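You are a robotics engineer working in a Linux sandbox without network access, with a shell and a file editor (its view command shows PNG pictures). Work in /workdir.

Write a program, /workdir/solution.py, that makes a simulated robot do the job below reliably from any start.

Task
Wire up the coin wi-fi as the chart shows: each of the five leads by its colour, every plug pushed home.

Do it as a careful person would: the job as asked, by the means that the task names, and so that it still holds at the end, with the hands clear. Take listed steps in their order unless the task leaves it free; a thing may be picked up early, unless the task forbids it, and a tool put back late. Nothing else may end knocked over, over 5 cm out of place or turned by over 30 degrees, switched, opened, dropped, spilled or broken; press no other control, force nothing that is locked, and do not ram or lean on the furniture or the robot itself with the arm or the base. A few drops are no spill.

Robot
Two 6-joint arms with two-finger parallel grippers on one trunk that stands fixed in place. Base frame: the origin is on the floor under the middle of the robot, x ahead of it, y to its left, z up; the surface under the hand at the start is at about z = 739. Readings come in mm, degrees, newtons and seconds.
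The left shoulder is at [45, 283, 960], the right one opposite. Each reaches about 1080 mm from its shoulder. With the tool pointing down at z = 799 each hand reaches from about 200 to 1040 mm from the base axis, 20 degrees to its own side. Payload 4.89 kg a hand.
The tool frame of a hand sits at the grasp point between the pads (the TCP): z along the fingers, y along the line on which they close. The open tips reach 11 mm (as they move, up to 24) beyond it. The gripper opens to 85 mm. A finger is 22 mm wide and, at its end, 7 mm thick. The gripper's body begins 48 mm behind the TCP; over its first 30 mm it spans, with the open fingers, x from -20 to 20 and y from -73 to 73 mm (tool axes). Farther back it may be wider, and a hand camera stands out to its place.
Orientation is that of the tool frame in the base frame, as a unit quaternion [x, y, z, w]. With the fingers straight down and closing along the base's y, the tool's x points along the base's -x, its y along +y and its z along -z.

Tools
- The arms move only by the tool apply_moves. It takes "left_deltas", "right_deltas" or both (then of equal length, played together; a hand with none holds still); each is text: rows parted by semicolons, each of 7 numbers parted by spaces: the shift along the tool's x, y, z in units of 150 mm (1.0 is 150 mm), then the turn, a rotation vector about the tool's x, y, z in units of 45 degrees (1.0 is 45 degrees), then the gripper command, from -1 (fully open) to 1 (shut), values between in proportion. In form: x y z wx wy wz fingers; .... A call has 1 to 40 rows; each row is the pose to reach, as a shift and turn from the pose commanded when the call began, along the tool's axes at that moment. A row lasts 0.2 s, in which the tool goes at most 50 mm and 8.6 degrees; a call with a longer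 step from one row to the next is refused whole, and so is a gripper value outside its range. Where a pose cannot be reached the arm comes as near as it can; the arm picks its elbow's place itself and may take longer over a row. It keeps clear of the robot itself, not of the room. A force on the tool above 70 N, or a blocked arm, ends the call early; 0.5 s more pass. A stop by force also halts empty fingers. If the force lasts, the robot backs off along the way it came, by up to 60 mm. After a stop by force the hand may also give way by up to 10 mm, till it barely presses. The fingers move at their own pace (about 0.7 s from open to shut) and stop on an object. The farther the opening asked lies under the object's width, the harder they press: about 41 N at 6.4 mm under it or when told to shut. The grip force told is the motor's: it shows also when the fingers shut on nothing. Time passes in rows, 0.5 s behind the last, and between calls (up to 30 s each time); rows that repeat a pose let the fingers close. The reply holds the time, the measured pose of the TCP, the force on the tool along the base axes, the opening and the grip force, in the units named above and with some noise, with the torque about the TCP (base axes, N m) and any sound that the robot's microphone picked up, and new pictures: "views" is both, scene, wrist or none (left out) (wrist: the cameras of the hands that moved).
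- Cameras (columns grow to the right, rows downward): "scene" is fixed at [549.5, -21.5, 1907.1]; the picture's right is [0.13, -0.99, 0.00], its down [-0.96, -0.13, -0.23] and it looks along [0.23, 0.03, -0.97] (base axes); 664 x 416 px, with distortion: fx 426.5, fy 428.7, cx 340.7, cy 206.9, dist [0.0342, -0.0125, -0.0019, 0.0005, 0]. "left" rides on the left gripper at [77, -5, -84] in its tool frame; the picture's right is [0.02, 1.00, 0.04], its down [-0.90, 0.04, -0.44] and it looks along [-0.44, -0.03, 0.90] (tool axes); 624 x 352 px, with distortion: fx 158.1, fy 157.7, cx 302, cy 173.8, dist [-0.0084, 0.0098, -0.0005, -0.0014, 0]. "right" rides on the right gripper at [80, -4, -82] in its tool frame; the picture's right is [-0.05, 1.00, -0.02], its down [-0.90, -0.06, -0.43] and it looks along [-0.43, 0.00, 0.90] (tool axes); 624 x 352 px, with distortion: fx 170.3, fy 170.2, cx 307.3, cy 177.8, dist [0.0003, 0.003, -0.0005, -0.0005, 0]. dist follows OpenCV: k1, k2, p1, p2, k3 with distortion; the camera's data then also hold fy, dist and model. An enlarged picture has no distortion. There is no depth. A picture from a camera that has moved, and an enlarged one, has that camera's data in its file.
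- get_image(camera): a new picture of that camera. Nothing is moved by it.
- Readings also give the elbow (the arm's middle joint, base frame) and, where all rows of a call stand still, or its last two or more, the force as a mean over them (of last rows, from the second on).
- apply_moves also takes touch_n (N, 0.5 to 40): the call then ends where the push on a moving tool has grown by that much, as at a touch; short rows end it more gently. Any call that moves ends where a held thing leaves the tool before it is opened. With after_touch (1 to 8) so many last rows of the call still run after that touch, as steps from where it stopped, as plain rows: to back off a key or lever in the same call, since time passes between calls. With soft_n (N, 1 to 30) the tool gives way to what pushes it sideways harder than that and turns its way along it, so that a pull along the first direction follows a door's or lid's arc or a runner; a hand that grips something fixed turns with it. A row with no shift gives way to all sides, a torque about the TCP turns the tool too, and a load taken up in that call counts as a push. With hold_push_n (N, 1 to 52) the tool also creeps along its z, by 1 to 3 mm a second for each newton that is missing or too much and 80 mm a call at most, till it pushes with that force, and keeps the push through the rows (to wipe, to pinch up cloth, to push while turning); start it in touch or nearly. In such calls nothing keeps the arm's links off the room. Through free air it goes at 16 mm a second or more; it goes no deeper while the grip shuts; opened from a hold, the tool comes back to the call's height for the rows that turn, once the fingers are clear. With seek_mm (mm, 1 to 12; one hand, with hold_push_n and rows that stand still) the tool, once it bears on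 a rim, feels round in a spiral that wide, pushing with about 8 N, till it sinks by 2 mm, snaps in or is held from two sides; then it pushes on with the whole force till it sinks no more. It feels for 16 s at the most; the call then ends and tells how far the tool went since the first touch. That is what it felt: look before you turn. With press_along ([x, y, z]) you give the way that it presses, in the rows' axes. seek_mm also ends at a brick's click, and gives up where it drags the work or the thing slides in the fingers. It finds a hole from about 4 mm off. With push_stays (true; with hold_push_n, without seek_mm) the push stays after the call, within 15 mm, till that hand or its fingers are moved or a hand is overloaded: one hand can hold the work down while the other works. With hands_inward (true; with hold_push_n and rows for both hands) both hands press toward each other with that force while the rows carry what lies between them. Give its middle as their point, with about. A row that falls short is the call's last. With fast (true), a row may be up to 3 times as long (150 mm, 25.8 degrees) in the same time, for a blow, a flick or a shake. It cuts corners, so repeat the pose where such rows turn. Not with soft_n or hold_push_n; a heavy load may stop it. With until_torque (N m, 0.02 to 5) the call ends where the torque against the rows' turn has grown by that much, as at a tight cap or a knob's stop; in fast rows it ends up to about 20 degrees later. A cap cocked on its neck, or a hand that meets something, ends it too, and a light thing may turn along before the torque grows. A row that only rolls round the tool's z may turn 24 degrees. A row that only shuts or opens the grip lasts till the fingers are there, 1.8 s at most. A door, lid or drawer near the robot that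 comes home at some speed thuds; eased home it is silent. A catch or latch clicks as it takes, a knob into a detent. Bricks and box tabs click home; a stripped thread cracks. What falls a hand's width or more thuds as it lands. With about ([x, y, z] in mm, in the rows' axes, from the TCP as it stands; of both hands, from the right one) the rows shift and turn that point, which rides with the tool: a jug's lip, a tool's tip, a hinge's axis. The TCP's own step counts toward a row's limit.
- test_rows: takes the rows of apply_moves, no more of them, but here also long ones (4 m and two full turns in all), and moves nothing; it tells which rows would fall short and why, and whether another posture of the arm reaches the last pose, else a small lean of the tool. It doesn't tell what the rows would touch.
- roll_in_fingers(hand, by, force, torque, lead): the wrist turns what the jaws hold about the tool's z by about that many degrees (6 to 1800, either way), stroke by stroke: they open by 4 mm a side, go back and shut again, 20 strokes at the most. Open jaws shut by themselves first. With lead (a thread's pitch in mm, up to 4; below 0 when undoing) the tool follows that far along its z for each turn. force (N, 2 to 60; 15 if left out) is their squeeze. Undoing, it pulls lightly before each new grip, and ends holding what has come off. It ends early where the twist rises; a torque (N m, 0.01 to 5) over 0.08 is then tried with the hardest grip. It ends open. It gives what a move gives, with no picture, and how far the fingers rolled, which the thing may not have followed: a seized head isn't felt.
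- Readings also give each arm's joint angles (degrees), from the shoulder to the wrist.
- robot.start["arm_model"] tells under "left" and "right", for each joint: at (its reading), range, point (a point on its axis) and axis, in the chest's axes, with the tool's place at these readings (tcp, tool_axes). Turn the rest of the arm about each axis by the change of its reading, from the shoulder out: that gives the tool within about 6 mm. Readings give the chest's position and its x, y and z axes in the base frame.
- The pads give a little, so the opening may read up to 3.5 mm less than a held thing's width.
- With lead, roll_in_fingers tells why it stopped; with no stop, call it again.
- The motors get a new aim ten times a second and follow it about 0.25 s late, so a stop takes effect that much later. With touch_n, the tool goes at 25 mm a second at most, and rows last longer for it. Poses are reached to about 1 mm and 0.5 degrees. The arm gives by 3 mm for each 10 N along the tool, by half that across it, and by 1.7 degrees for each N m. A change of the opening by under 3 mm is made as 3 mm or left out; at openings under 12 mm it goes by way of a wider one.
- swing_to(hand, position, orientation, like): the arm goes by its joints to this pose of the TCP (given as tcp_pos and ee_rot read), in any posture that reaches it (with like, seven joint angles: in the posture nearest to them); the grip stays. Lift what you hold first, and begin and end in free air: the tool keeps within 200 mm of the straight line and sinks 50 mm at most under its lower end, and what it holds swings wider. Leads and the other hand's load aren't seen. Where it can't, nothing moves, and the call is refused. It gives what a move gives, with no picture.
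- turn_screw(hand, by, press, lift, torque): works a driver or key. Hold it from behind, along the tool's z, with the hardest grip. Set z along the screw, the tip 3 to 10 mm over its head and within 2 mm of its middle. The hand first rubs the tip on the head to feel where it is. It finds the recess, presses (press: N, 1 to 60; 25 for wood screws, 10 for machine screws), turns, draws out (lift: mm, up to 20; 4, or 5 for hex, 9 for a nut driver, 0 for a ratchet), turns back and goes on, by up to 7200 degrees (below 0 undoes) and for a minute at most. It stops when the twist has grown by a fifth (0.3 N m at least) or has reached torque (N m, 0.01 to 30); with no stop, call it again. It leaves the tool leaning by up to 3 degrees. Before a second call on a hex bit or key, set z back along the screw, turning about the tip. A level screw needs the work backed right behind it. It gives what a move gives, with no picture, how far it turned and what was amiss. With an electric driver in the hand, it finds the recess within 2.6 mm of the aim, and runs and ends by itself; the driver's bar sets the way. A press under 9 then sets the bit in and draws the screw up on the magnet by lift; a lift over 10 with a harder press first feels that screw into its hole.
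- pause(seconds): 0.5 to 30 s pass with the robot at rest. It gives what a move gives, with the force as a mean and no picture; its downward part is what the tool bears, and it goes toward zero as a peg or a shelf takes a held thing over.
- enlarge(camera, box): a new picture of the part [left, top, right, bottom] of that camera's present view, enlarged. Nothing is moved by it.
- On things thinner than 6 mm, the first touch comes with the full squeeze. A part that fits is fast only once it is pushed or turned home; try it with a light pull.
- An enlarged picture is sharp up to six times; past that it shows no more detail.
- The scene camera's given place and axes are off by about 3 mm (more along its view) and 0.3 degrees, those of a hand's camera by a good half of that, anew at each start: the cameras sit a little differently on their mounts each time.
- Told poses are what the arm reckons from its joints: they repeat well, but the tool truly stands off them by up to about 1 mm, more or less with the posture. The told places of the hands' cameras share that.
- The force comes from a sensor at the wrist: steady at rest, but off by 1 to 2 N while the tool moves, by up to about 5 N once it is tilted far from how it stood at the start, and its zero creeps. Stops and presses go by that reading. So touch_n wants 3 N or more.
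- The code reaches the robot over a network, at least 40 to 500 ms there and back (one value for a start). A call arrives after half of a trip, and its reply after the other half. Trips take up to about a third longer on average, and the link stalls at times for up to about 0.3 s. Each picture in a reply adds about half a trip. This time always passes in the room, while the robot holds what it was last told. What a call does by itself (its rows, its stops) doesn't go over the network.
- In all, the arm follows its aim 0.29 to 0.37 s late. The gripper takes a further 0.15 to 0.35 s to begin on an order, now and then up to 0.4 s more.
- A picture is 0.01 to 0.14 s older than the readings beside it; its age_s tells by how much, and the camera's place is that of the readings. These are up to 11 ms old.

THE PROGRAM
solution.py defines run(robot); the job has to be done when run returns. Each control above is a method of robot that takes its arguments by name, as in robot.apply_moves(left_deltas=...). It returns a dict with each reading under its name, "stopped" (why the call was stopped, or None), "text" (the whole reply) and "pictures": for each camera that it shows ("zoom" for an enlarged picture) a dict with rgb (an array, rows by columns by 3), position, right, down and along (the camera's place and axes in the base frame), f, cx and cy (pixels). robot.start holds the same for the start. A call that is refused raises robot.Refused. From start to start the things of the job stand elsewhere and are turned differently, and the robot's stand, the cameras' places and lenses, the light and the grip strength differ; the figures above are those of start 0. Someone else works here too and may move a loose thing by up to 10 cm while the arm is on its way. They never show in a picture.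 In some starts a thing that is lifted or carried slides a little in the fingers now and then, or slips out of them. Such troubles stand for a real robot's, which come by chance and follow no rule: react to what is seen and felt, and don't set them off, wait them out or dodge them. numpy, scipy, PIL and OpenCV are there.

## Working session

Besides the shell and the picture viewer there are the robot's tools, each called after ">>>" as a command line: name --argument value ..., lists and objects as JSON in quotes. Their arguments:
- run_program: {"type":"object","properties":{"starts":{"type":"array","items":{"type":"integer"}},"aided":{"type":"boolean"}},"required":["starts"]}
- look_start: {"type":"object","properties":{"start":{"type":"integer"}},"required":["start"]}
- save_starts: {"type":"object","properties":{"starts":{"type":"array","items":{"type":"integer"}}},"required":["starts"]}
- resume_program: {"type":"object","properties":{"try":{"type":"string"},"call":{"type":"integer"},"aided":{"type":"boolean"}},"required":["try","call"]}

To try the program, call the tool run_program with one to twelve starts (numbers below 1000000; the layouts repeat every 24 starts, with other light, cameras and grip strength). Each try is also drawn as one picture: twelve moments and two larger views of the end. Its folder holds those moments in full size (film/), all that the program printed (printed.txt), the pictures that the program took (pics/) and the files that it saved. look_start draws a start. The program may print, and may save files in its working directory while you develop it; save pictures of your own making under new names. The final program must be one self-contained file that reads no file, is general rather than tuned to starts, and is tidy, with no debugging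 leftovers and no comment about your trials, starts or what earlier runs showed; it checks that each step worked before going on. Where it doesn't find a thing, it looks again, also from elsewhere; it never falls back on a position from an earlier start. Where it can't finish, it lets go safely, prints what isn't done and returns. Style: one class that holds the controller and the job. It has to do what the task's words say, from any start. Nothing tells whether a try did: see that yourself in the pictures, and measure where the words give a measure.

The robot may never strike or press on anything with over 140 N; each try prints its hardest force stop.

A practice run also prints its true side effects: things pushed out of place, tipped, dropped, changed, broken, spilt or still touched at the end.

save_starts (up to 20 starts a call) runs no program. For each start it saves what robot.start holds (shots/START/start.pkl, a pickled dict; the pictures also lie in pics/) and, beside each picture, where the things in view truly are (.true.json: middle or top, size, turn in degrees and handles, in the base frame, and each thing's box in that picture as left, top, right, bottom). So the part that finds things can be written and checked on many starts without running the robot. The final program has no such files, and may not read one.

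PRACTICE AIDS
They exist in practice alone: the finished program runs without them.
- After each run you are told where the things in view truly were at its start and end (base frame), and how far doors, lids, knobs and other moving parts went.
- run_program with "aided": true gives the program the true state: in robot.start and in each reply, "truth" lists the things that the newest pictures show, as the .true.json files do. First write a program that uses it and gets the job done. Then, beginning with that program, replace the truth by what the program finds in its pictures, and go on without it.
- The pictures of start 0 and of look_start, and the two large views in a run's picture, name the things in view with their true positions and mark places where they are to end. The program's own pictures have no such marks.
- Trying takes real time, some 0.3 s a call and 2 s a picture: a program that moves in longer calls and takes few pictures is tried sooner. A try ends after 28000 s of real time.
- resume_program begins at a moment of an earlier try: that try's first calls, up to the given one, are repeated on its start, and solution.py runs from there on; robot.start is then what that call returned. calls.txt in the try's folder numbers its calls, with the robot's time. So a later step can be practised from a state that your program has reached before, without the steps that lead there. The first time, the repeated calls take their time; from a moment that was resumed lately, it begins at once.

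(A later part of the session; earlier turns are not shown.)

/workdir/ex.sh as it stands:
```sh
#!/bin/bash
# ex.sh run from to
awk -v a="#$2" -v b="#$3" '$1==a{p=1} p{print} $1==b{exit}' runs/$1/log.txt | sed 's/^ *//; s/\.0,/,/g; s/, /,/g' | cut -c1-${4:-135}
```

```bash
cd /workdir && cat vis.py
```

```text
import cv2
import numpy as np
from numpy.lib.stride_tricks import sliding_window_view
from scipy.optimize import least_squares, minimize
from scipy.spatial.transform import Rotation
from types import SimpleNamespace as Record

UNITS = {
    "modem": (270, 400, 100, 85),
    "power": (100, 250, 110, 89),
    "timer": (-80, 80, 90, 168),
    "aerial": (-210, -100, 100, 85),
}
CHART = {
    "red": (360, 225),
    "orange": (125, -130),
    "yellow": (310, 50),
    "green": (-50, -180),
    "black": (175, 0),
}
COLOURS = tuple(CHART)
SOCKET_Z = 45.0
BARREL = Record(width=12.0, length=28.5, nose=9.5, flat=False)
LAN = Record(width=15.0, length=28.0, nose=12.5, flat=True)
KIND = {"red": BARREL, "orange": BARREL, "yellow": LAN, "green": LAN, "black": BARREL}
RELIEF = 10.5
BEND = 1.8
CHROMA = np.array([[1.15, 0.75], [0.62, 1.3], [0.24, 1.5], [-0.65, 0.28]])
TINTS = np.array([0.08, 0.42, 0.72])
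TOP = (-285, 100, -480, 640)
AHEAD, LEFT, UP = np.eye(3)


def turn(yaw=0.0, pitch=0.0, roll=0.0):
    """Axes of a thing that points along x, turned left by yaw, raised by pitch and rolled (degrees)."""
    return Rotation.from_euler("ZYX", [yaw, -pitch, roll], degrees=True).as_matrix()


def ramp(value, zero, one):
    return np.clip((value - zero) / (one - zero), 0, 1)


def grid(*axes):
    return np.stack(np.meshgrid(*axes, indexing="ij"), -1).astype(float)


def make_view(picture, origin=(0, 0, 0), axes=np.eye(3)):
    """A picture with its camera, told in the frame that has this origin and these axes."""
    return Record(
        rgb=picture["rgb"],
        eye=(picture["position"] - np.asarray(origin)) @ axes,
        axes=axes.T @ np.c_[picture["right"], picture["down"], picture["along"]],
        f=np.array([picture["f"], picture.get("fy", picture["f"])]),
        centre=np.array([picture["cx"], picture["cy"]]),
        dist=picture.get("dist"),
        rows=len(picture["rgb"]),
    )


def project(view, points):
    local = (np.asarray(points, float) - view.eye) @ view.axes
    xy = local[..., :2] / np.maximum(local[..., 2:], 1.0)
    if view.dist is not None:
        r2 = np.minimum((xy * xy).sum(-1, keepdims=True), 4.0)
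        xy = xy * (1 + view.dist[0] * r2 + view.dist[1] * r2 * r2)
    return xy * view.f + view.centre


def on_level(view, pixels, z):
    """Where the rays through these pixels meet the level z."""
    xy = (np.asarray(pixels, float) - view.centre) / view.f
    ray = np.concatenate([xy, np.ones_like(xy[..., :1])], -1) @ view.axes.T
    return view.eye + ray * (z - view.eye[2]) / np.minimum(ray[..., 2:], -1e-3)


def sample(image, pixels, outside=0.0):
    """Bilinear values of a float image at pixels[..., 2]."""
    at = pixels.astype(np.float32)
    at = at if at.ndim == 3 else at.reshape(1, -1, 2)
    values = cv2.remap(image, at, None, cv2.INTER_LINEAR, borderValue=(outside,) * 4)
    return values.reshape(pixels.shape[:-1] + image.shape[2:])


def fill_hull(image, pixels, value):
    hull = cv2.convexHull(np.clip(pixels.reshape(-1, 2), -2e4, 2e4).round().astype(np.int32))
    cv2.fillConvexPoly(image, hull, value)


def find_row(view, table_z):
    """Place and yaw of the row of units in an overview, and how well they match (0 to 1)."""
    rgb = cv2.GaussianBlur(view.rgb.astype(np.float32), (0, 0), 0.8) + 4
    r, g, b = np.moveaxis(rgb, 2, 0)
    peak = rgb.max(2)
    light = rgb.mean(2) / np.percentile(rgb.mean(2), 97)
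    plain = ramp(rgb.min(2) / peak, 0.64, 0.79)
    looks = {
        "modem": plain * ramp(light, 0.55, 0.8),
        "power": ramp(light, 0.42, 0.25),
        "timer": ramp((b - r) / peak, 0.3, 0.55) * ramp((b - g) / peak, 0, 0.1) * ramp(peak, 45, 75),
        "aerial": plain * ramp(abs(light - 0.5), 0.3, 0.1),
    }
    shapes = []
    for name, (y0, y1, depth, height) in UNITS.items():
        along = np.linspace(y0 + 4, y1 - 4, 12)
        top = grid(np.linspace(4, depth - 4, 8), along, [height]).reshape(-1, 3)
        around = np.r_[grid([depth + 5], along, [height]), grid([-8], along, [0])].reshape(-1, 3)
        shapes.append((looks[name].astype(np.float32), top, around, 0.4 if name == "timer" else 0.2))

    def misfit(pose):
        axes, origin = turn(pose[2]), np.r_[pose[:2], table_z]
        return -sum(weight * (sample(look, project(view, top @ axes.T + origin)).mean()
                              - 0.5 * sample(look, project(view, around @ axes.T + origin)).mean())
                    for look, top, around, weight in shapes)

    blue = cv2.morphologyEx((looks["timer"] > 0.5).astype(np.uint8), cv2.MORPH_OPEN, np.ones((3, 3)))
    _, _, stats, middles = cv2.connectedComponentsWithStats(blue)
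    guesses = [np.r_[(on_level(view, middle, table_z + 140) - back * turn(yaw)[:, 0])[:2], yaw]
               for middle, area in zip(middles[1:], stats[1:, 4]) if area > 300
               for yaw in range(-60, 61, 6) for back in (10, 30, 50)]
    steps = np.r_[np.zeros((1, 3)), np.diag([10, 10, 3])]
    fits = [minimize(misfit, guess, method="Nelder-Mead",
                     options={"initial_simplex": guess + steps, "xatol": 0.1, "fatol": 1e-4})
            for guess in sorted(guesses, key=misfit)[:3]]
    best = min(fits, key=lambda fit: fit.fun, default=None)
    return (None, 0.0) if best is None else (best.x, -best.fun)


def find_sockets(view):
    """(y, pixel) of the empty sockets that the view shows, searched round where they should be."""
    step, reach = 0.25, 24
    grey = view.rgb.astype(np.float32).max(2)
    y, z = np.moveaxis(grid(*[np.arange(-9, 9.1, step)] * 2), 2, 0)
    found = []
    for colour, places in CHART.items():
        out = np.maximum(abs(y) - 6.4, abs(z) - 4.5) if KIND[colour].flat else np.hypot(y, z) - 3.2
        hole, rim = ramp(out, 0.2, -0.2), ramp(abs(out - 0.3), 0.55, 0.15)
        for place in places:
            dark_face = unit_of(place) == "power"
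            pattern = cv2.GaussianBlur((rim if dark_face else -hole).astype(np.float32), (0, 0), 1.0)
            span = np.arange(-reach, reach, step)
            face = grid([0], place + span, SOCKET_Z + span)[0]
            patch = sample(grey, project(view, face), -1.0)
            match = cv2.matchTemplate(patch, pattern, cv2.TM_CCOEFF_NORMED)
            half = len(pattern) // 2
            match[cv2.erode(patch, np.ones(pattern.shape))[half:-half, half:-half] < 0] = 0
            _, score, _, (column, row) = cv2.minMaxLoc(match)
            if score > (0.6 if dark_face else 0.8):
                found.append((place, project(view, face[row + half, column + half])))
    return found


def chroma(rgb):
    log = np.log(rgb + 6)
    return np.stack([log[..., 0] - log[..., 1], (log[..., 0] + log[..., 1]) / 2 - log[..., 2]], -1)


def tint_of(rgb):
    """About 0 for red, 1 for pure yellow and more for green."""
    return (rgb[..., 1] - rgb[..., 2]) / np.maximum(rgb[..., 0] - rgb[..., 2], 1e-3)


def bearing(offset):
    return np.degrees(np.arctan2(offset[..., 0], offset[..., 1]))


def seated(socket):
    """Points on the plug that sits in this socket."""
    return grid(np.arange(-39, 0, 6), [socket - 7, socket + 7], [SOCKET_Z - 6, SOCKET_Z + 6]).reshape(-1, 3)


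def free_top(view, plugged):
    """Where the view shows the top, hidden neither by the units, their plugs nor the fingers."""
    spot = on_level(view, grid(*map(np.arange, view.rgb.shape[:2]))[..., ::-1], 0.0)
    top = ((spot[..., 0] > TOP[0]) & (spot[..., 0] < TOP[1])
           & (spot[..., 1] > TOP[2]) & (spot[..., 1] < TOP[3])).astype(np.uint8)
    for y0, y1, depth, height in UNITS.values():
        fill_hull(top, project(view, np.r_[grid([-2, depth + 5], [y0 - 4, y1 + 4], [0, height + 3]),
                                           grid([8, depth + 5], [y0 - 12, y1 + 12], [0, 1])]), 0)
    for socket in plugged:
        fill_hull(top, project(view, grid([-38, 0], [socket - 10, socket + 10], [SOCKET_Z - 6, SOCKET_Z + 6])), 0)
    top[max(view.rows, 0):] = 0
    return top > 0


def read_colours(view, plugged):
    """Adds how each pixel differs from the wood round it, the tint of the most vivid pixels near it, and
    whether it has the pale lemon colour of yellow plastic in a sheen."""
    height, width = view.rgb.shape[:2]
    view.top = free_top(view, plugged)
    view.scale = np.linalg.norm(on_level(view, [width / 2, height / 2], 0.0) - view.eye) / view.f[0]
    rgb = cv2.GaussianBlur(view.rgb.astype(np.float32), (0, 0), 0.7)
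    wood = np.median(rgb[view.top] if view.top.any() else rgb.reshape(-1, 3), 0)
    shrink = min(1.0, view.scale / 3)
    small = cv2.resize(np.where(view.top[..., None], rgb, wood), None, fx=shrink, fy=shrink,
                       interpolation=cv2.INTER_AREA)
    around = cv2.medianBlur(small.round().astype(np.uint8), 21).astype(np.float32)
    around = cv2.resize(cv2.GaussianBlur(around, (0, 0), 1.5), (width, height))
    view.wood = chroma(wood)
    view.offset = chroma(rgb) - chroma(around)
    view.light = rgb.max(2) / (around.max(2) + 1)
    view.vivid = (np.linalg.norm(view.offset, axis=2) * ramp(view.light, 0.2, 0.35)
                  * ramp(abs(bearing(view.offset)), 150, 135))
    weight = (view.vivid ** 4 + 1e-9).astype(np.float32)[..., None]
    pure = cv2.GaussianBlur(np.concatenate([rgb * weight, weight], 2), (0, 0), max(0.6 / view.scale, 0.9))
    pure = pure[..., :3] / pure[..., 3:]
    view.tint, view.clipped = tint_of(pure), ramp(pure[..., 0], 240, 252)
    view.lemon = (ramp(tint_of(rgb) - np.maximum(tint_of(around), 0.74), 0.1, 0.18) * ramp(tint_of(rgb), 1.3, 1.15)
                  * ramp(chroma(rgb)[..., 1], 0.3, 0.42) * ramp(rgb[..., 1] / (around[..., 1] + 1), 1.08, 1.2))
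    return view


def learn_tints(views):
    """The tints of the red, the orange and the yellow lead, from views that together show all three."""
    values = np.concatenate([view.tint[view.top & (view.vivid > 0.4) & (view.light > 0.6) & (view.tint < 1.1)]
                             for view in views])
    shifts = np.arange(-0.2, 0.21, 0.01)
    counts = np.array([[(abs(values - tint - shift) < 0.06).sum() for tint in TINTS] for shift in shifts])
    tints = TINTS + shifts[np.argmax(np.log(counts + 20).sum(1) - abs(shifts))]
    return np.array([np.percentile(np.r_[values[abs(values - tint) < 0.14], tint], 35) for tint in tints])


def disc(view, radius):
    return cv2.getStructuringElement(cv2.MORPH_ELLIPSE, (2 * int(0.5 + radius / view.scale) + 1,) * 2)


def segment(view, tints):
    """Adds view.leads: for each colour, how surely each pixel of the free top shows that lead (0 to 1)."""
    named = np.interp(view.tint, [*tints, 2.2], [0, 1, 2, 3]) - 0.25 * view.clipped
    glare = ramp(view.light, 1.05, 1.25)
    leads = []
    for k, (usual, least) in enumerate(zip(bearing(CHROMA - view.wood), (0.3, 0.19, 0.18, 0.36))):
        like = (np.rint(named) == k) * ramp(abs(bearing(view.offset) - usual) - 30 * ramp(view.light, 0.95, 1.05), 50, 35)
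        vivid = view.vivid[view.top & (like > 0.5) & (view.vivid > 1.3 * least)]
        half = np.clip(0.5 * np.percentile(vivid, 60), least, 0.42) if len(vivid) > 30 else 0.4
        leads.append((ramp(view.vivid * (1 + glare) / half, 0.65, 1.35) * like).astype(np.float32))
    leads[2] = np.maximum(leads[2], view.lemon * (1 - cv2.dilate(leads[1], disc(view, 2.5))))
    shine = (view.light > 1.0) * (1 - sum(leads))
    leads = [np.maximum(lead, shine * cv2.morphologyEx(lead, cv2.MORPH_CLOSE, disc(view, 2.5))) for lead in leads]
    greyer, rest = -(view.offset @ view.wood) / (view.wood @ view.wood), ramp(sum(leads), 1, 0)
    core = (ramp(view.light, 0.7, 0.55) * ramp(greyer, 0.2, 0.45) * rest).astype(np.float32)
    leads.append(cv2.dilate(core, disc(view, 1.3)) * ramp(view.light, 0.78, 0.58) * rest)
    view.leads = [(mask * view.top).astype(np.float32) for mask in leads]
    return view


def plan_of(views, x0, x1, y0, y1, step):
    """The leads as seen from above, each cell taken from the view that has it nearest its middle."""
    cells = grid(np.arange(x0, x1, step), np.arange(y0, y1, step), [6.0])[:, :, 0]
    leads = np.zeros((len(COLOURS),) + cells.shape[:2], np.float32)
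    best = np.zeros(cells.shape[:2])
    for view in views:
        pixels = project(view, cells)
        inside = np.minimum(pixels, np.array(view.rgb.shape[1::-1]) - 1 - pixels).min(2)
        take = (inside > best) & (sample(view.top.astype(np.float32), pixels) > 0.5)
        best[take] = inside[take]
        for layer, mask in zip(leads, view.leads):
            layer[take] = sample(mask, pixels)[take]
    return Record(cells=cells, step=step, leads=leads, seen=best > 0)


def find_plugs(plan, colour):
    """Lying plugs of this colour in a plan, best first. A plug's place is the middle of its body's front."""
    kind, own = KIND[colour], plan.leads[COLOURS.index(colour)]
    others = np.minimum(plan.leads.sum(0) - own, 1)
    bare = 1 - np.minimum(own + others, 1)
    dense = cv2.GaussianBlur(own, (0, 0), 4 / plan.step)
    cells = np.nonzero(dense > max(0.2, np.sort(dense, None)[-1500]))
    half, yaws = int(38 / plan.step), np.arange(-180, 180, 7.5)
    span = grid(*[np.arange(-half, half + 1) * plan.step] * 2).reshape(-1, 2)
    a, b = np.transpose([span @ turn(yaw)[:2, :2] for yaw in yaws], (2, 1, 0))
    out = np.maximum(abs(a) - kind.length / 2, abs(b) - kind.width / 2)
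    end = kind.length / 2 + (kind.nose if colour == "black" else 4)
    body, tail, side, ahead = [(part / part.sum(0)).astype(np.float32) for part in (
        ramp(out, 0.5, -1.0), (a < -kind.length / 2) & (a > -kind.length / 2 - 20) & (abs(b) < 2.4),
        (out > 3) & (out < 8) & (abs(b) > 7), (a > end) & (a < end + 10) & (abs(b) < 8))]
    own, others, bare = [sliding_window_view(np.pad(layer, half), (2 * half + 1,) * 2)[cells].reshape(-1, len(span))
                         for layer in (own, others, bare)]
    score = (own @ (0.7 * body + 0.3 * tail - 0.5 * side - 0.9 * ahead) - bare @ (0.5 * body + 0.1 * tail)
             + others @ (0.3 * body + 0.1 * tail) * ramp(own @ body, 0.25, 0.5))
    plugs, middles = [], plan.cells[cells]
    while len(plugs) < 4 and score.max(initial=0) > 0.25:
        cell, k = np.unravel_index(score.argmax(), score.shape)
        axes = turn(yaws[k])
        plugs.append(Record(colour=colour, place=middles[cell] + axes[:, 0] * kind.length / 2, yaw=yaws[k],
                            score=score[cell, k]))
        local = (middles - middles[cell]) @ axes
        score[(abs(local[:, 0] + 5) < kind.length + 5) & (abs(local[:, 1]) < kind.width - 1)] = 0
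    return plugs


def mark_noses(plan, plugs):
    """Adds the plugs' grey noses to their leads in the plan."""
    for plug in plugs:
        kind, local = KIND[plug.colour], (plan.cells - plug.place) @ turn(plug.yaw)
        nose = (local[..., 0] > 0) & (local[..., 0] < kind.nose) & (abs(local[..., 1]) < (6.5 if kind.flat else 3.5))
        if plug.score > 0.6:
            plan.leads[COLOURS.index("black")][nose] = 0
            plan.leads[COLOURS.index(plug.colour)][nose] = 1


def plug_parts(kind):
    """Corners of the two convex coloured parts, the body and the cord's sleeve, in the plug's axes."""
    ring = np.array([[0, np.cos(t), np.sin(t)] for t in np.arange(16) * np.pi / 8])
    core = np.sign(ring.round(3)) * [0, kind.width / 2 - 1.8, 4.2] if kind.flat else ring * 4.2
    rounding = ((0.0, 0.1), (0.55, 1.25), (1.8, 1.8)) if kind.flat else ((0.0, 0.4), (0.4, 1.4), (1.4, 1.8))
    body = [core + ring * radius - AHEAD * x for depth, radius in rounding for x in (depth, kind.length - depth)]
    return np.concatenate(body), np.r_[ring * 3.8 - AHEAD * kind.length, ring * 2.9 - AHEAD * (kind.length + RELIEF)]


def outside_of(corners, pixels):
    """About how far (px) each pixel lies outside the convex hull of the corners; negative inside."""
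    hull = corners[cv2.convexHull(corners.astype(np.float32), returnPoints=False)[:, 0]]
    edge = np.roll(hull, -1, 0) - hull
    normal = np.c_[edge[:, 1], -edge[:, 0]] / (np.linalg.norm(edge, axis=1, keepdims=True) + 1e-9)
    return (pixels @ normal.T - (hull * normal).sum(1)).max(-1)


def fit_lying(view, guess):
    """Fits the outline of a plug that lies on the top to a close view."""
    kind, own = KIND[guess.colour], view.leads[COLOURS.index(guess.colour)]
    parts = plug_parts(kind)
    trust = (view.top * (1 - 0.8 * np.clip(sum(view.leads) - own, 0, 1))).astype(np.float32)

    def outlines(change):
        return [project(view, part @ turn(guess.yaw + change[2]).T + guess.place + [*change[:2], 0]) for part in parts]

    def outside(change, pixels):
        return np.minimum(*[outside_of(outline, pixels) for outline in outlines(change)]) * view.scale

    change = np.zeros(3)
    for soft, band in ((1.5, 5.0), (0.6, 2.5)):
        corners = np.concatenate(outlines(change))
        low, high = corners.min(0) - band / view.scale, corners.max(0) + band / view.scale
        pixels = grid(np.arange(low[0], high[0]), np.arange(low[1], high[1])).reshape(-1, 2)
        pixels = pixels[abs(outside(change, pixels)) < band]
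        shown, weight = sample(own, pixels), sample(trust, pixels)
        change = least_squares(lambda c: weight * (0.5 - 0.5 * np.tanh(outside(c, pixels) / soft) - shown),
                               change, x_scale=[1, 1, 3], max_nfev=25, ftol=1e-4).x
    return Record(colour=guess.colour, place=guess.place + [*change[:2], 0], yaw=guess.yaw + change[2],
                  score=guess.score)


def fit_held(view, colour, held):
    """Fits the held plug's outline, in a view told in the tool frame, starting from how it was held before.
    A hold is the plug's front in the tool frame and the tool's tilt that makes the plug level."""
    kind = KIND[colour]
    rgb = cv2.GaussianBlur(view.rgb.astype(np.float32), (0, 0), 0.8)
    wood = np.median(rgb[:len(rgb) // 5].reshape(-1, 3), 0)
    if colour == "black":
        own = ramp(np.log((rgb[..., :2].sum(2) + 6) / wood[:2].sum()), -0.1, -1.2)
    else:
        hue = np.radians(bearing(CHROMA[COLOURS.index(colour)] - chroma(wood)))
        offset = chroma(rgb) - chroma(wood)
        own = ramp(offset @ [np.sin(hue), np.cos(hue)] - 0.5 * abs(offset @ [np.cos(hue), -np.sin(hue)]), 0.1, 0.7)
    border = 400
    own = cv2.copyMakeBorder(own.astype(np.float32), *[border] * 4, cv2.BORDER_REPLICATE)
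    body, sleeve = plug_parts(kind)
    cord = np.r_[sleeve[16:] * [1, 0.8, 0.8], sleeve[16:] * [1, 1.2, 1.2] - 6 * AHEAD]
    pads = grid([3 - kind.length, -4], [-12, 12], [-3, 3]).reshape(-1, 3)
    pivot, tilt = held.front - 18 * tool_axes(0, held.tilt)[0], held.tilt
    for turns, reach in ((np.arange(-27, 28, 3.0), 7.0), (np.arange(-3, 3.1, 0.75), 1.0)):
        scale = (pivot - view.eye) @ view.axes[:, 2] / view.f[0]
        margin, tried = int(reach / scale), []
        for level in tilt + turns:
            outlines = [project(view, (part + 18 * AHEAD) @ tool_axes(0, level) + pivot)
                        for part in (body, sleeve, cord, pads)]
            corners = np.concatenate(outlines[:2]).astype(int)
            low, high = corners.min(0) - 8, corners.max(0) + 8
            pixels = grid(np.arange(low[1], high[1]), np.arange(low[0], high[0]))[..., ::-1]
            out = [outside_of(outline, pixels) * scale for outline in outlines]
            edge = np.minimum(out[0], out[1])
            pattern = (-edge * np.exp(-0.5 * (edge / 0.35) ** 2) * ramp(out[2], 0, 0.4)
                       * np.where(out[3] > 0, 1, 0 if colour == "black" else 0.25))
            inner, outer = np.maximum(pattern, 0), np.maximum(-pattern, 0)
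            first, last = low + border - margin, high + border + margin
            match = cv2.matchTemplate(own[first[1]:last[1], first[0]:last[0]],
                                      (inner / inner.sum() - outer / outer.sum()).astype(np.float32), cv2.TM_CCORR)
            away = grid(*[np.arange(-margin, margin + 1) * scale] * 2) / [8, 5]
            _, score, _, at = cv2.minMaxLoc(match * np.exp(-0.5 * (away ** 2).sum(2)))
            tried.append((score * (1 - 0.006 * abs(level - held.tilt)), level, np.subtract(at, margin) * scale))
        score, tilt, shift = max(tried, key=lambda each: each[0])
        sight = (pivot - view.eye) / np.linalg.norm(pivot - view.eye)
        shift = view.axes[:, :2] @ shift
        pivot = pivot + shift - sight * (shift @ sight)
    tilt += BEND - np.clip((tilt + BEND - 0.5 - held.tilt) / 2, -1.5, 1.5)
    return Record(front=pivot + 18 * tool_axes(0, tilt)[0], tilt=tilt, score=score)


def read_plan(plan, layer, points):
    """Values of one of a plan's layers at points[..., 3] of the top."""
    return sample(layer, ((points - plan.cells[0, 0]) / plan.step)[..., 1::-1])


def trace_cord(plan, plug, length):
    """(point, yaw toward the plug) every 5 mm along the cord behind a plug, as far as the plan shows it."""
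    own = cv2.GaussianBlur(plan.leads[COLOURS.index(plug.colour)], (0, 0), 1.2 / plan.step)
    yaw = plug.yaw
    point = plug.place - turn(yaw)[:, 0] * (KIND[plug.colour].length + RELIEF)
    bends, ahead, path = np.arange(-40, 41, 4), np.array([5, 8, 11, 15, 20]), []
    while len(path) * 5 < length:
        angles = np.radians(yaw + bends)
        back = -np.c_[np.cos(angles), np.sin(angles), 0 * angles]
        fit = read_plan(plan, own, point + back[:, None] * ahead[:, None]) @ (1 / ahead) / (1 / ahead).sum()
        best = np.argmax(fit - 0.002 * abs(bends))
        if fit[best] < 0.1:
            break
        yaw, point = yaw + bends[best], point + 5 * back[best]
        path.append((point, yaw))
    return path
```

```bash
cd /workdir && ls runs | tail -5; cat runs/019*/printed.txt | head -70; echo; cat runs/018*/printed.txt | head -40; ./ex.sh 017_start1016 160 215
```

```text
017_start1017
017_start1018
017_start1019
018_start1009
019_start1016
 -32.5 224.8 65.9 | -0.2 18.7 | F -7 0 1 12.0  
 -31.4 224.8 65.9 | -0.1 18.5 | F -11 0 2 12.0  
 -30.1 224.8 66.4 | -0.0 18.2 | F -16 2 2 12.0  
 -29.0 224.8 65.4 | -0.0 17.8 | F -21 2 2 12.0  
 -28.5 224.8 65.2 | -0.0 17.3 | F -26 2 1 12.0  
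 -28.9 225.0 64.9 | -0.1 18.4 | F -1 -3 -4 12.0  
 -28.9 225.0 65.0 | -0.1 18.4 | F 0 0 0 24.3  
 -53.0 225.2 62.1 | -0.1 18.8 | F 0 0 0 24.3  
 -53.1 225.2 63.3 | 0.4 18.9 | F -2 -1 3 3.3  
 -52.5 225.1 62.2 | 0.4 18.5 | F -8 1 3 3.3  
 -51.5 224.8 62.0 | 0.3 18.2 | F -12 1 3 3.3  
 -50.6 224.9 61.6 | 0.3 18.0 | F -17 0 4 3.6  
 -49.7 224.8 61.1 | 0.1 17.5 | F -26 1 3 3.6  
 -49.5 224.6 60.9 | 0.2 17.1 | F -33 2 4 3.6  
 -49.0 224.2 60.0 | 0.1 16.7 | F -39 3 3 3.6  
 -48.7 223.9 59.1 | 0.2 16.3 | F -46 4 2 3.6  
 -51.0 225.1 60.9 | 0.1 18.3 | F -7 -2 0 2.7  
 -52.1 224.8 60.9 | 0.0 18.3 | F 0 -1 1 24.0  
 -29.4 225.4 66.3 | 0.1 18.3 | F -1 -1 0 24.0  
 -29.1 225.3 66.3 | 0.1 18.9 | F 0 0 1 12.0  
 -29.0 225.2 66.3 | -0.0 18.4 | F -8 1 2 12.0  
 -28.8 225.2 66.6 | -0.0 18.0 | F -15 2 3 12.0  
 -28.6 224.8 65.9 | -0.2 17.7 | F -21 2 2 12.0  
rock 0 -4: -26.5 224.1 67.1 | 0.3 13.3 | F -20 0 0 12.0  
rock 0 8: -28.6 224.1 63.2 | 0.1 21.3 | F -16 0 1 11.7  
rock 0 -4: -27.3 224.5 64.7 | -0.1 17.5 | F -18 -1 0 11.7  
rock 4 0: -27.0 222.7 64.6 | 3.8 17.4 | F -16 0 0 12.0  
rock -8 0: -26.9 226.4 64.7 | -3.8 17.7 | F -17 -1 1 11.7  
rock 4 0: -27.1 224.7 64.7 | -0.3 17.5 | F -16 0 0 12.0  
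 -27.4 224.9 64.8 | -0.0 18.5 | F -1 -3 0 12.0  
 -28.0 225.0 67.0 | 0.1 19.0 | F 4 -3 0 12.0  
 -28.3 225.1 67.3 | 0.1 19.2 | F 9 -3 0 12.0  
 -34.0 225.6 66.6 | 0.2 18.8 | F 0 0 1 12.0  
 -36.5 225.4 66.3 | 0.2 18.8 | F 0 0 0 12.0  
 -39.5 225.6 66.8 | 0.2 18.8 | F 0 -1 0 12.0  
 -41.8 225.6 66.8 | 0.2 18.8 | F 0 -1 0 12.0  
 -44.4 225.4 66.4 | 0.2 18.8 | F 0 -1 0 12.0  
 -47.0 225.6 66.7 | 0.2 18.8 | F 0 -1 0 12.0  

 -31.1 125.1 64.9 | 0.0 18.7 | F -3 2 0 12.1  
 -30.3 125.0 65.1 | 0.0 18.6 | F -7 2 -1 12.1  
 -28.7 125.2 64.9 | 0.0 18.4 | F -11 3 0 12.1  
 -28.2 125.4 64.7 | 0.0 18.0 | F -16 1 0 12.1  
 -27.8 125.4 64.2 | -0.1 17.8 | F -21 2 0 12.1  
 -26.9 125.1 63.9 | -0.1 17.3 | F -27 2 0 12.1  
rock 0 -4: -22.6 125.4 65.1 | -0.3 13.5 | F -18 1 0 12.1  
rock 0 8: -24.7 125.1 63.6 | -0.1 21.5 | F -16 0 2 12.1  
rock 0 -4: -22.4 125.3 65.4 | -0.2 18.1 | F -15 0 0 12.1 snap 
#160 l t=322 p=[-95.2,395.3,149.8] ypr=[21.2,18,-0.1] F=[-0.3,-0.8,1.1] w=29.7   
#161 l t=323 p=[-78.3,402.7,93.8] ypr=[21.1,17.9,0.0] F=[-0.4,-0.8,0.9] w=29.7   
#162 l t=326 p=[-60.9,409,35.3] ypr=[21.1,17.9,0.0] F=[-0.1,-0.8,0.8] w=29.7   
#163 l t=329 p=[-58.3,409.9,27.2] ypr=[21.1,17.9,0.0] F=[-0.4,-0.6,1.4] w=29.7  row 9 (left hand): TOUCH 
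#164 l t=330 p=[-58.2,409.9,28.1] ypr=[21.1,17.9,0.0] F=[-0.1,-0.7,0.8] w=29.7   
#165 l t=331 p=[-58.2,409.9,28.0] ypr=[21.1,17.9,0.0] F=[-0.2,-0.6,0.9] w=12.0   
< pinch 12.00
#166 l t=335 p=[-78.3,401.8,94.3] ypr=[21.1,17.9,0.0] F=[-0.2,-0.5,0.4] w=12.0   
> check_hold [left,{colour=red place=[-35.9,418.3,6.0] yaw=21.11 score=0.93 socket=225},{front=[-15.9,-0,28.3] tilt=18}] 
#167 l t=343 p=[-101.5,225,99.5] ypr=[-0.2,-0.1,-0.0] F=[-0.1,0.1,0.2] w=12.0   
#168 zoom left check_hold
< check_hold {front=[-16.6,-0.1,28.0] tilt=18.77 score=0.77}
> push_home [left,{colour=red place=[-35.9,418.3,6.0] yaw=21.11 score=0.93 socket=225},{front=[-16.6,-0.1,28.0] tilt=18.77 score=0.77},
#169 l t=346 p=[-48.7,225.3,88.0] ypr=[-0.2,19.1,0.2] F=[-0.1,-0.4,0.3] w=12.0   
#170 l t=348 p=[-39.7,224.8,66.6] ypr=[-0.2,19,0.1] F=[-0.4,-0.3,0.3] w=12.0   
#171 l t=349 p=[-39.3,225.8,66.5] ypr=[-0.2,19,0.1] F=[-0.6,-0.2,0.2] w=12.0   
#172 l t=351 p=[-33.2,225.2,65.5] ypr=[-0.2,19,0.1] F=[0.7,-1.2,-0.2] w=12.0  row 9 (left hand): TOUCH 
#173 l t=353 p=[-32.6,225.1,65.7] ypr=[-0.2,18.7,0.2] F=[-7.1,-0.2,0.6] w=12.0   
#174 l t=354 p=[-31.4,225,66.1] ypr=[-0.1,18.5,0.2] F=[-11.5,0,1.7] w=12.0   
#175 l t=355 p=[-30.2,225,66.3] ypr=[-0,18.2,0.2] F=[-16,1.6,2.1] w=12.0   
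#176 l t=357 p=[-29.1,224.9,65.4] ypr=[-0,17.8,0.2] F=[-21.5,2.1,2.3] w=12.0   
#177 l t=358 p=[-28.7,224.8,65.5] ypr=[-0,17.4,0.2] F=[-25,1.8,0.8] w=12.0   
#178 l t=359 p=[-28.6,224.7,65.5] ypr=[-0,17.3,0.2] F=[-26.4,2,0.9] w=12.0   
#179 l t=360 p=[-27.7,224.7,65.1] ypr=[-0.1,17.1,0.2] F=[-29.4,1.7,0.8] w=12.0   
#180 l t=361 p=[-25.6,224.7,65.0] ypr=[-0.1,17.1,0.2] F=[-29.5,1.2,1.0] w=12.0   
#181 l t=362 p=[-24.6,224.9,64.9] ypr=[-0.2,17,0.2] F=[-31.5,1,0.7] w=12.0   
#182 l t=363 p=[-23,225,64.8] ypr=[-0.2,17,0.2] F=[-30.5,1.2,0.2] w=12.0   
#183 l t=364 p=[-21.3,224.7,65.0] ypr=[-0.2,17,0.2] F=[-31.5,1,0.0] w=12.0   
#184 l t=366 p=[-19.8,224.8,65.0] ypr=[-0.1,17,0.2] F=[-31.5,1.1,0.1] w=12.0   
#185 l t=367 p=[-20.1,225,64.5] ypr=[-0.1,18.2,-0.1] F=[0,-4,-4.3] w=12.0   
> in_socket [left] 
#186 l t=368 p=[-20.5,225.3,64.3] ypr=[-0.3,18.4,-0.4] F=[1.3,-8.1,-4.5] w=12.0   
#187 l t=369 p=[-20.5,225.1,64.4] ypr=[-0.1,18.4,-0.0] F=[0.2,-0.9,-5.9] w=12.0   
#188 l t=370 p=[-20.5,225.2,64.4] ypr=[-0.1,18.3,-0.1] F=[-2.2,-4.1,-6.9] w=12.0   
< in_socket True
> in_socket [left] 
#189 l t=371 p=[-20.5,225.4,64.4] ypr=[-0.3,18.3,-0.2] F=[-0.5,-8.8,-7.3] w=12.0   
#190 l t=372 p=[-20.5,225.1,64.4] ypr=[-0.1,18.3,0.1] F=[-0.7,-1.9,-7.5] w=12.0   
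#191 l t=373 p=[-20.5,225.2,64.4] ypr=[-0.2,18.2,-0.2] F=[-3.2,-4.7,-7.6] w=12.0   
< in_socket False
#192 l t=374 p=[-23.7,225.2,65.6] ypr=[-0.2,18.7,-0.2] F=[-9.7,-0.1,-1.7] w=12.0  row 4 (left hand): TOUCH 
< push_home False
> check_hold [left,{colour=red place=[-35.9,418.3,6.0] yaw=21.11 score=0.93 socket=225},{front=[-15.9,-0,28.3] tilt=18}] 
#193 l t=379 p=[-98.3,225.3,99.8] ypr=[0,0.1,0.0] F=[-0.2,0.5,-0.3] w=12.0   
#194 zoom left check_hold
< check_hold {front=[-13,-0,29.4] tilt=13.80 score=0.75}
> push_home [left,{colour=red place=[-35.9,418.3,6.0] yaw=21.11 score=0.93 socket=225},{front=[-13,-0,29.4] tilt=13.80 score=0.75},7] 
#195 l t=382 p=[-42.9,224.6,92.6] ypr=[0.1,13.9,0.0] F=[-0.4,-0.1,0.3] w=12.0   
#196 l t=384 p=[-33.3,225.3,69.9] ypr=[0.1,13.9,0.0] F=[-0.7,-0.2,0.5] w=12.0   
#197 l t=385 p=[-34.7,224.8,70.6] ypr=[0.1,13.9,0.0] F=[-0.4,-0.4,0.2] w=12.0   
#198 l t=388 p=[-24,224.8,70.3] ypr=[0.1,13.9,0.0] F=[-0.9,-0.4,-0.4] w=12.0  row 14 (left hand): TOUCH 
#199 l t=389 p=[-22.8,224.8,69.5] ypr=[0.1,13.6,0.1] F=[-3.3,-0.3,-0.8] w=11.7   
#200 l t=391 p=[-21.7,224.8,69.7] ypr=[0.1,13.4,0.1] F=[-9,1.2,-0.2] w=11.7   
#201 l t=392 p=[-21,224.7,69.6] ypr=[-0.1,13,0.2] F=[-14.9,1.2,1.2] w=11.7   
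#202 l t=393 p=[-20.6,224.6,69.7] ypr=[-0,12.7,0.2] F=[-22.6,2.1,0.9] w=11.7   
#203 l t=394 p=[-20,224.6,69.8] ypr=[-0.1,12.4,0.3] F=[-26.2,2.1,1.9] w=11.7   
#204 l t=396 p=[-19.6,224.6,69.9] ypr=[0,12.3,0.4] F=[-30.3,3.3,2.6] w=11.7   
#205 l t=397 p=[-17.6,224.6,69.3] ypr=[-0.1,12.3,0.2] F=[-29.5,2.6,2.5] w=11.7   
#206 l t=398 p=[-16.3,224.5,69.3] ypr=[-0.1,12.2,0.2] F=[-29.8,2.2,0.9] w=11.7   
#207 l t=399 p=[-14.8,224.6,69.4] ypr=[-0.1,12.1,0.2] F=[-31.8,0.3,1.2] w=11.7   
#208 l t=400 p=[-15.3,224.9,68.7] ypr=[-0.1,13.7,-0.2] F=[2.5,-5,-5.8] w=11.7   
> in_socket [left] 
#209 l t=402 p=[-15.4,225,68.7] ypr=[-0.1,13.8,-0.3] F=[0.7,-7.6,-5.5] w=11.7   
#210 l t=403 p=[-15.3,224.9,68.8] ypr=[-0.2,13.8,-0.1] F=[-0.4,-1.4,-6.9] w=11.7   
#211 l t=404 p=[-15.3,224.9,68.7] ypr=[-0,13.8,-0.1] F=[1.4,-4.4,-8.1] w=11.7   
< in_socket False
#212 l t=413 p=[-15.8,223,68.6] ypr=[-0.6,14.3,4.8] F=[-1.4,-0.6,-0.9] w=11.7  row 3 (left hand): it sank and bears again,or is held fr
#213 l t=414 p=[-15.8,223,68.6] ypr=[-0.4,14.3,4.8] F=[-1.2,0,0.3] w=11.7   
> in_socket [left] 
#214 l t=415 p=[-15.9,223,68.5] ypr=[-0.6,14.5,4.7] F=[1,-3.3,0.4] w=11.7   
#215 l t=416 p=[-15.7,222.8,68.6] ypr=[-0.3,14.3,5.0] F=[-2.5,4,0.4] w=11.7   
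```

```bash
cd /workdir && cat pushes.py; python pushes.py '017_*' ; python pushes.py '017_*' v | grep -E "r225|o125" | cut -c1-260
```

```text
import re,sys,glob,numpy as np
from full import *
for f in sorted(glob.glob(f'runs/{sys.argv[1]}/log.txt')):
    out=[];cur=None
    for l in open(f):
        l=l.strip()
        if l.startswith('> push_home'):
            cur=[];col=re.search(r'colour=(\w)',l)[1];sock=re.search(r'socket=(-?\d+)',l)[1];front=np.array(eval(re.search(r'front=(\[.*?\])',l)[1]));tilt=float(re.search(r'tilt=([-\d.]+)',l)[1]);on=False
        elif l.startswith('< push_home'):
            k=next((i for i,c in enumerate(cur) if c[2]),None)
            if len(sys.argv)>2: print(f[5:16],col,sock,tilt,' '.join(f"{g:.1f}/{F:.0f}{'*'*s}" for g,F,s in cur))
            elif k: out.append(f"{col}{cur[k-1][1]:.0f}({cur[k-1][0]:.0f}>{cur[k][0]:.0f})")
            else: out.append(col+'?')
            cur=None
        elif cur is not None and l.startswith('#') and ' p=' in l:
            p,e,F=[np.array(eval(x)) for x in re.findall(r'=(\[.*?\])',l)[:3]]
            on|='TOUCH' in l or 'snap' in l
            g=-(p+tool_axes(0,e[1])@front)[0]
            if g<12: cur.append((g,-F[0],'snap' in l))
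    if out: print(f[5:16],*out)
017_start10 o9(1>-2) g27(1>0) b17(3>-1) o13(-1>-2) g10(0>-2) b10(5>2) y19(3>-1) y12(3>1) r22(2>1) r13(3>1)
017_start10 o? y8(1>-1) r12(1>-1) r9(2>-1) b8(1>-1) o14(0>-2) y7(2>-1) g17(2>-1) g14(1>-1) b16(3>-0)
017_start10 b18(4>0) b13(2>1) y11(5>2) r12(4>1) r11(4>1) g11(3>1) o18(5>2) o18(5>1) g13(4>2) y17(3>1)
017_start10 b18(4>1) o15(2>0) y15(4>2) b12(4>2) y8(2>0) r10(3>2) o15(2>0) g12(2>-1) r17(5>1) g13(2>-0)
017_start10 b17(3>1) g17(5>1) g10(5>2) o14(6>2) o26(5>1) b16(4>2) y16(3>1) y11(2>-1) r22(-0>-2) r30(5>1)
017_start10 b11(2>-2) y11(0>-2) o18(2>-3) y16(1>-0) o13(0>-2) g15(2>-1) g10(-0>-2) r12(0>-1) b24(2>-2) r12(2>-1)
017_start10 g12(2>-0) o21(3>-0) b19(4>1) y11(4>1) b12(1>-1) y23(4>1) r10(2>0) g10(1>-1) o14(4>1) r13(2>0)
017_start10 y10(2>0) y14(3>-1) r16(2>-1) b13(2>-0) r10(1>-1) g9(2>-0) g8(3>0) b19(2>-1) o16(1>-1) o23(2>1)
017_start10 o14(1>-1) b20(3>-1) o14(-0>-2) y12(3>1) r? r? r18(2>-0) g16(0>-2) g12(0>-2) b24(3>-0) y14(4>1)
017_start10 r26(4>0) r13(4>2) y14(4>2) b17(3>-1) o11(3>1) y13(4>1) b17(5>0) o13(6>3) g9(3>0) g16(3>-0)
017_start10 b22(2>-2) r26(6>2) o14(3>0) r10(5>3) y17(0>-1) b13(5>3) o21(6>2) g12(2>0) y15(6>5) g10(0>-2)
017_start10 b8(1>-1) y8(2>0) b17(1>-0) y22(4>-1) r29(0>-4) r18(3>-1) o8(3>0) o17(4>1) g11(3>0) g30(3>-1)
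```

```bash
cd /workdir && ls runs/019_start1016; head -c 2500 runs/019_start1016/calls.txt; echo; tail -5 runs/019_start1016/calls.txt | cut -c1-400
```

```text
calls.txt
film
film.png
printed.txt
solution.py
1 2.9 s apply_moves
2 4.8 s apply_moves
3 4.9 s get_image
4 9.4 s apply_moves
5 9.4 s enlarge
6 11.6 s apply_moves
7 11.7 s enlarge
8 13.9 s apply_moves
9 13.9 s enlarge
10 16.3 s apply_moves
11 21.2 s apply_moves
12 24.5 s apply_moves
13 24.6 s enlarge
14 26.6 s apply_moves
15 26.7 s enlarge
16 28.9 s apply_moves
17 28.9 s enlarge
18 31.3 s apply_moves
19 35.0 s apply_moves
20 38.0 s apply_moves
21 38.0 s enlarge
22 40.9 s apply_moves
23 41.0 s enlarge
24 44.3 s apply_moves
25 48.4 s apply_moves
26 48.5 s enlarge
27 52.7 s apply_moves
28 56.0 s apply_moves
29 56.0 s enlarge
30 57.9 s apply_moves
31 59.3 s apply_moves
32 62.6 s apply_moves
33 65.7 s apply_moves
34 66.6 s apply_moves
35 68.1 s apply_moves
36 71.6 s apply_moves
37 75.6 s apply_moves
38 75.7 s enlarge
39 78.8 s apply_moves
40 80.7 s apply_moves
41 81.6 s apply_moves
42 84.3 s apply_moves
43 85.6 s apply_moves
44 86.9 s apply_moves
45 88.2 s apply_moves
46 89.5 s apply_moves
47 90.8 s apply_moves
48 91.8 s apply_moves
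49 92.9 s apply_moves
50 94.2 s apply_moves
51 99.7 s apply_moves
52 102.0 s apply_moves
53 102.1 s enlarge
54 104.8 s apply_moves
55 104.9 s enlarge
56 108.4 s apply_moves
57 112.5 s apply_moves
58 112.5 s enlarge
59 116.8 s apply_moves
60 120.6 s apply_moves
61 120.6 s enlarge
62 122.5 s apply_moves
63 124.0 s apply_moves
64 127.3 s apply_moves
65 130.3 s apply_moves
66 131.3 s apply_moves
67 132.8 s apply_moves
68 136.3 s apply_moves
69 140.6 s apply_moves
70 140.7 s enlarge
71 143.8 s apply_moves
72 145.8 s apply_moves
73 146.7 s apply_moves
74 148.9 s apply_moves
75 150.2 s apply_moves
76 151.5 s apply_moves
77 152.8 s apply_moves
78 154.2 s apply_moves
79 155.5 s apply_moves
80 156.6 s apply_moves
81 157.5 s apply_moves
82 158.6 s apply_moves
83 159.9 s apply_moves
84 165.6 s apply_moves
85 168.9 s apply_moves
86 169.0 s enlarge
87 171.8 s apply_moves
88 171.8 s enlarge
89 175.2 s apply_moves
90 179.3 s apply_moves
91 179.3 s enlarge
92 183.6 s apply_moves
93 187.2 s apply_moves
94 187.2 s enlarge
95 189.4 s apply_moves
96 191.0 s apply_moves
97 194.3 s apply_moves
98 197.6 s apply_moves
99 198.5 s apply_moves
100 200.0 s apply_moves
101 203.5 s apply_moves
102 209.5 s apply_moves
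103 209.6 s enlarge
104 212.7 s apply_moves
105 214.6 s apply_moves
106 215.5 s apply_moves
107 217.9 s apply_moves
108 219.2 s apply_moves
109 220.6 s apply_moves
110 221.9 s apply_moves
111 223.2 s apply_moves
112 224.5 s apply_moves
113 225.8 s apply_moves
114 226.7 s apply_moves
115 227.8 s ap
206 396.6 s apply_moves
207 398.0 s apply_moves
208 399.3 s apply_moves
209 400.6 s apply_moves
210 401.9 s apply_moves
```

```bash
cd /workdir && sed -i 's/f\[5:16\]/f.split("\/")[1]/g' pushes.py; python pushes.py '017_*' v | grep -E " (r 225|o 125|b 175) " | cut -c9-230; echo; python pushes.py '017_*' v | grep -E " (r 360|o -130|b 0) " | cut -c9-200 | head -20
```

```text
t1008 o 125 18.77 7.2/-0 5.9/3 4.4/5 3.0/8 0.8/9 -1.7/10* -1.6/14 -1.7/2
t1008 b 175 18.0 11.3/1 11.2/8 11.1/17 11.1/2 11.6/1 11.4/3 11.3/2 9.8/4 8.0/6 6.6/10 4.5/10 2.5/11* 2.1/13 2.1/1
t1008 r 225 17.27 7.9/-0 7.5/6 6.5/10 5.4/15 4.6/20 4.1/24 1.7/22 0.5/22* -0.3/22 -0.3/0
t1009 o 125 18.77 7.5/-1 7.1/2 5.7/7 4.7/9 4.2/14 3.7/20 3.3/24 2.9/28 2.5/29 1.3/33 0.2/34 -0.5/34 -2.4/35 -3.6/35 -5.4/36 -5.5/3 -5.5/4 -5.5/5 -5.7/3 -5.6/4 -5.6/5 -5.7/3 -5.6/-0 5.8/-2 6.0/-2 5.9/4 5.9/11 5.8/19 5.6/26 
t1009 r 225 18.77 6.5/-2 5.8/3 4.5/7 2.9/11 1.1/12 -1.1/13* -1.0/15 -1.1/3
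t1009 b 175 19.15 6.3/-2 5.8/4 4.6/7 4.1/12 3.0/16 -0.0/15* -0.1/18 -0.1/2
t1010 b 175 18.77 7.6/0 7.0/5 5.7/8 4.8/13 4.1/18 0.4/15* -0.3/17 -0.3/2
t1010 r 225 18.4 6.3/-1 6.0/5 4.9/8 3.8/12 1.2/13* 0.3/13 0.2/0
t1010 o 125 18.77 8.8/1 8.0/7 6.7/10 6.1/12 5.2/18 1.4/15* 0.7/15 0.6/1
t1011 b 175 19.15 9.0/-1 8.3/3 7.0/7 5.7/11 3.8/12 1.8/13* 1.8/16 1.9/1
t1011 o 125 18.77 10.1/-1 8.5/2 7.8/6 6.3/10 5.5/15 2.5/15 0.5/16* 0.5/17 0.4/1
t1011 r 225 18.77 8.2/-2 7.7/4 6.7/9 5.7/12 4.8/17 1.2/15* 0.5/14 0.4/2
t1012 o 125 19.52 9.5/-1 9.2/5 8.0/9 6.6/13 6.0/19 5.5/24 5.0/26 1.3/20* 1.3/20 1.2/3
t1012 b 175 19.15 10.9/-0 9.5/3 8.0/6 7.1/12 6.7/14 3.6/16 2.1/16* 2.1/21 2.1/-0
t1012 r 225 18.4 6.1/-0 5.8/6 4.8/10 3.9/13 2.9/18 2.2/24 -0.0/22 -2.2/19* -2.2/23 -2.3/2
t1013 b 175 18.4 4.6/-1 4.3/4 2.6/8 1.6/11 -1.7/11* -2.0/11 -2.1/1
t1013 o 125 20.55 5.0/-0 4.5/4 4.0/10 2.4/14 1.7/18 -2.5/14* -2.8/16 -2.8/1
t1013 r 225 18.4 4.6/0 3.5/5 2.7/9 1.7/12 -1.3/11* -1.6/12 -1.7/5
t1014 b 175 18.77 7.1/-1 6.9/6 5.2/9 4.8/12 3.8/19 0.6/14* 0.1/15 -0.1/3
t1014 o 125 18.77 7.5/-0 7.0/6 5.7/8 4.3/14 1.3/12* 0.9/12 0.8/1
t1014 r 225 18.4 6.8/-0 6.8/3 5.4/8 4.0/13 2.1/13 0.2/13* -0.3/13 -0.3/6
t1015 r 225 17.65 5.6/-2 5.6/5 4.1/10 3.2/13 1.8/16 -0.9/16* -1.8/17 -1.8/3
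t1015 b 175 18.4 6.9/1 7.0/6 5.5/11 4.6/17 3.4/22 1.8/19 -0.8/19* -0.8/22 -0.9/4
t1015 o 125 18.77 7.6/-1 7.4/5 6.2/10 5.3/13 4.9/19 3.9/27 1.6/23 0.8/23* -0.1/24 -0.0/3
t1016 b 175 18.4 7.3/-0 6.8/3 5.3/8 4.4/10 3.4/16 2.7/20 -0.7/15* -1.4/15 -1.4/3
t1016 o 125 18.4 7.4/-0 5.9/3 4.8/6 3.5/9 2.7/14 -0.2/14 -2.1/16* -2.1/19 -2.1/3
t1016 r 225 18.77 8.4/-1 7.9/7 6.8/12 5.7/16 4.7/22 4.5/25 4.4/26 3.6/29 1.5/30 0.5/32 -1.1/30 -2.8/32 -4.3/32 -4.4/-0 -4.1/-1 -4.1/-0 -4.1/2 -4.1/0 -4.1/1 -4.0/3 -1.0/10
t1016 r 225 13.8 4.3/1 3.3/3 2.2/9 1.7/15 1.5/23 1.0/26 0.6/30 -1.4/30 -2.6/30 -4.1/32 -4.3/-2 -4.2/-1 -4.3/0 -4.3/-1 -4.1/1 -4.1/1 -4.0/-1 -4.2/2 -4.1/1 -4.1/1 5.2/1 5.3/1 5.3/12 5.3/19 4.7/25 4.6/27 3.0/29 2.9/30 0.1/30 
t1017 r 225 18.77 9.7/0 9.1/6 8.0/10 6.8/14 5.7/19 5.0/22 4.0/26 0.3/19* 0.2/20 0.2/3
t1017 b 175 30.4 6.8/-0 6.3/5 4.9/9 3.9/14 3.4/17 -0.8/13* -0.8/16 -0.8/1
t1017 o 125 19.15 9.1/-2 8.3/5 7.0/9 6.1/13 3.1/12* 2.8/12 2.8/3
t1018 r 225 19.52 9.7/-2 9.3/4 8.2/7 7.3/12 6.9/16 6.0/24 5.7/26 1.8/22* 1.8/23 1.8/2
t1018 b 175 19.52 9.5/-3 9.2/3 8.1/7 6.9/11 5.4/13 3.3/13* 2.5/13 2.4/4
t1018 o 125 19.52 11.2/-2 9.7/3 8.6/6 7.4/10 6.4/16 5.5/21 2.0/15* 2.0/15 1.9/2
t1019 b 175 18.77 7.5/-1 7.2/6 5.3/9 4.5/13 3.9/18 1.5/17 -0.3/19* -0.4/21 -0.4/2
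t1019 r 225 18.4 6.8/-0 6.5/6 5.3/10 4.4/15 3.6/19 2.5/24 2.3/28 2.1/29 0.4/29 -3.9/21* -4.2/24 -4.3/-1
t1019 o 125 18.77 6.4/-2 6.4/3 4.8/7 2.9/8 0.3/8* 0.2/9 0.2/1

t1008 b 0 26.15 6.7/-0 6.1/5 5.0/8 3.9/12 2.7/17 -0.5/14* -1.4/14 -1.3/3
t1008 o -130 19.15 4.9/-0 4.6/6 3.4/9 2.1/13 -0.6/13 -2.2/17* -2.2/17 -2.2/3
t1008 r 360 18.77 9.2/0 7.9/3 5.8/7 4.4/12 2.6/13 0.6/14* 0.6/16 0.7/2
t1009 r 360 18.4 4.9/-4 4.7/4 3.3/7 1.7/9 -0.7/10* -1.1/10 -1.0/2
t1009 b 0 25.4 6.8/-2 6.0/3 4.7/6 3.7/9 0.8/8 -1.1/10* -1.0/13 -1.0/1
t1009 o -130 19.15 6.0/0 5.5/5 4.4/8 2.8/14 0.5/14 -1.7/14* -1.8/16 -1.8/1
t1010 b 0 25.77 7.8/-0 7.3/4 6.3/8 4.9/12 2.5/13 0.6/14* 0.6/19 0.7/1
t1010 r 360 19.15 7.1/-2 6.7/5 5.5/7 4.4/11 1.4/11* 0.8/11 0.7/1
t1010 o -130 19.15 8.5/0 7.7/5 6.7/9 5.6/14 4.7/18 1.6/15* 0.7/15 0.6/1
t1011 b 0 25.4 7.0/-1 6.8/6 5.7/9 4.7/14 3.7/18 0.6/16* -0.1/17 -0.0/3
t1011 o -130 18.77 6.8/-1 6.5/5 5.4/9 3.8/14 2.3/15 0.3/15* -0.5/16 -0.3/3
t1011 r 360 19.52 9.0/-2 8.1/4 7.1/7 5.8/11 3.1/10 1.8/13* 1.7/15 1.7/3
t1012 b 0 25.77 9.0/0 8.5/7 7.3/11 6.6/14 5.7/20 3.0/17 1.0/20* 1.0/22 1.0/2
t1012 o -130 19.15 8.1/0 7.8/6 6.4/10 5.6/14 2.4/14* 2.4/13 2.3/2
t1012 r 360 19.9 9.4/-0 8.9/6 7.8/9 7.0/14 6.3/21 5.9/24 5.7/26 5.3/30 0.5/23* 0.5/26 0.4/3
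t1013 o -130 18.77 5.4/-2 5.3/4 3.8/9 2.6/12 0.4/13 -1.6/14* -1.6/15 -1.6/4
t1013 r 360 18.4 6.1/-0 5.6/5 4.3/8 3.4/13 0.2/12 -1.3/16* -1.3/19 -1.5/1
t1013 b 0 25.02 5.6/-1 5.6/5 4.5/10 3.3/12 2.6/19 1.7/24 -1.5/18* -2.0/17 -2.0/4
t1014 o -130 18.77 5.9/1 6.0/5 4.3/10 3.6/16 2.6/21 -0.4/17* -0.4/16 -0.4/1
t1014 b 0 25.0 6.4/1 6.0/6 4.6/10 3.0/15 0.5/12 -1.2/17* -1.2/16 -1.0/4
```

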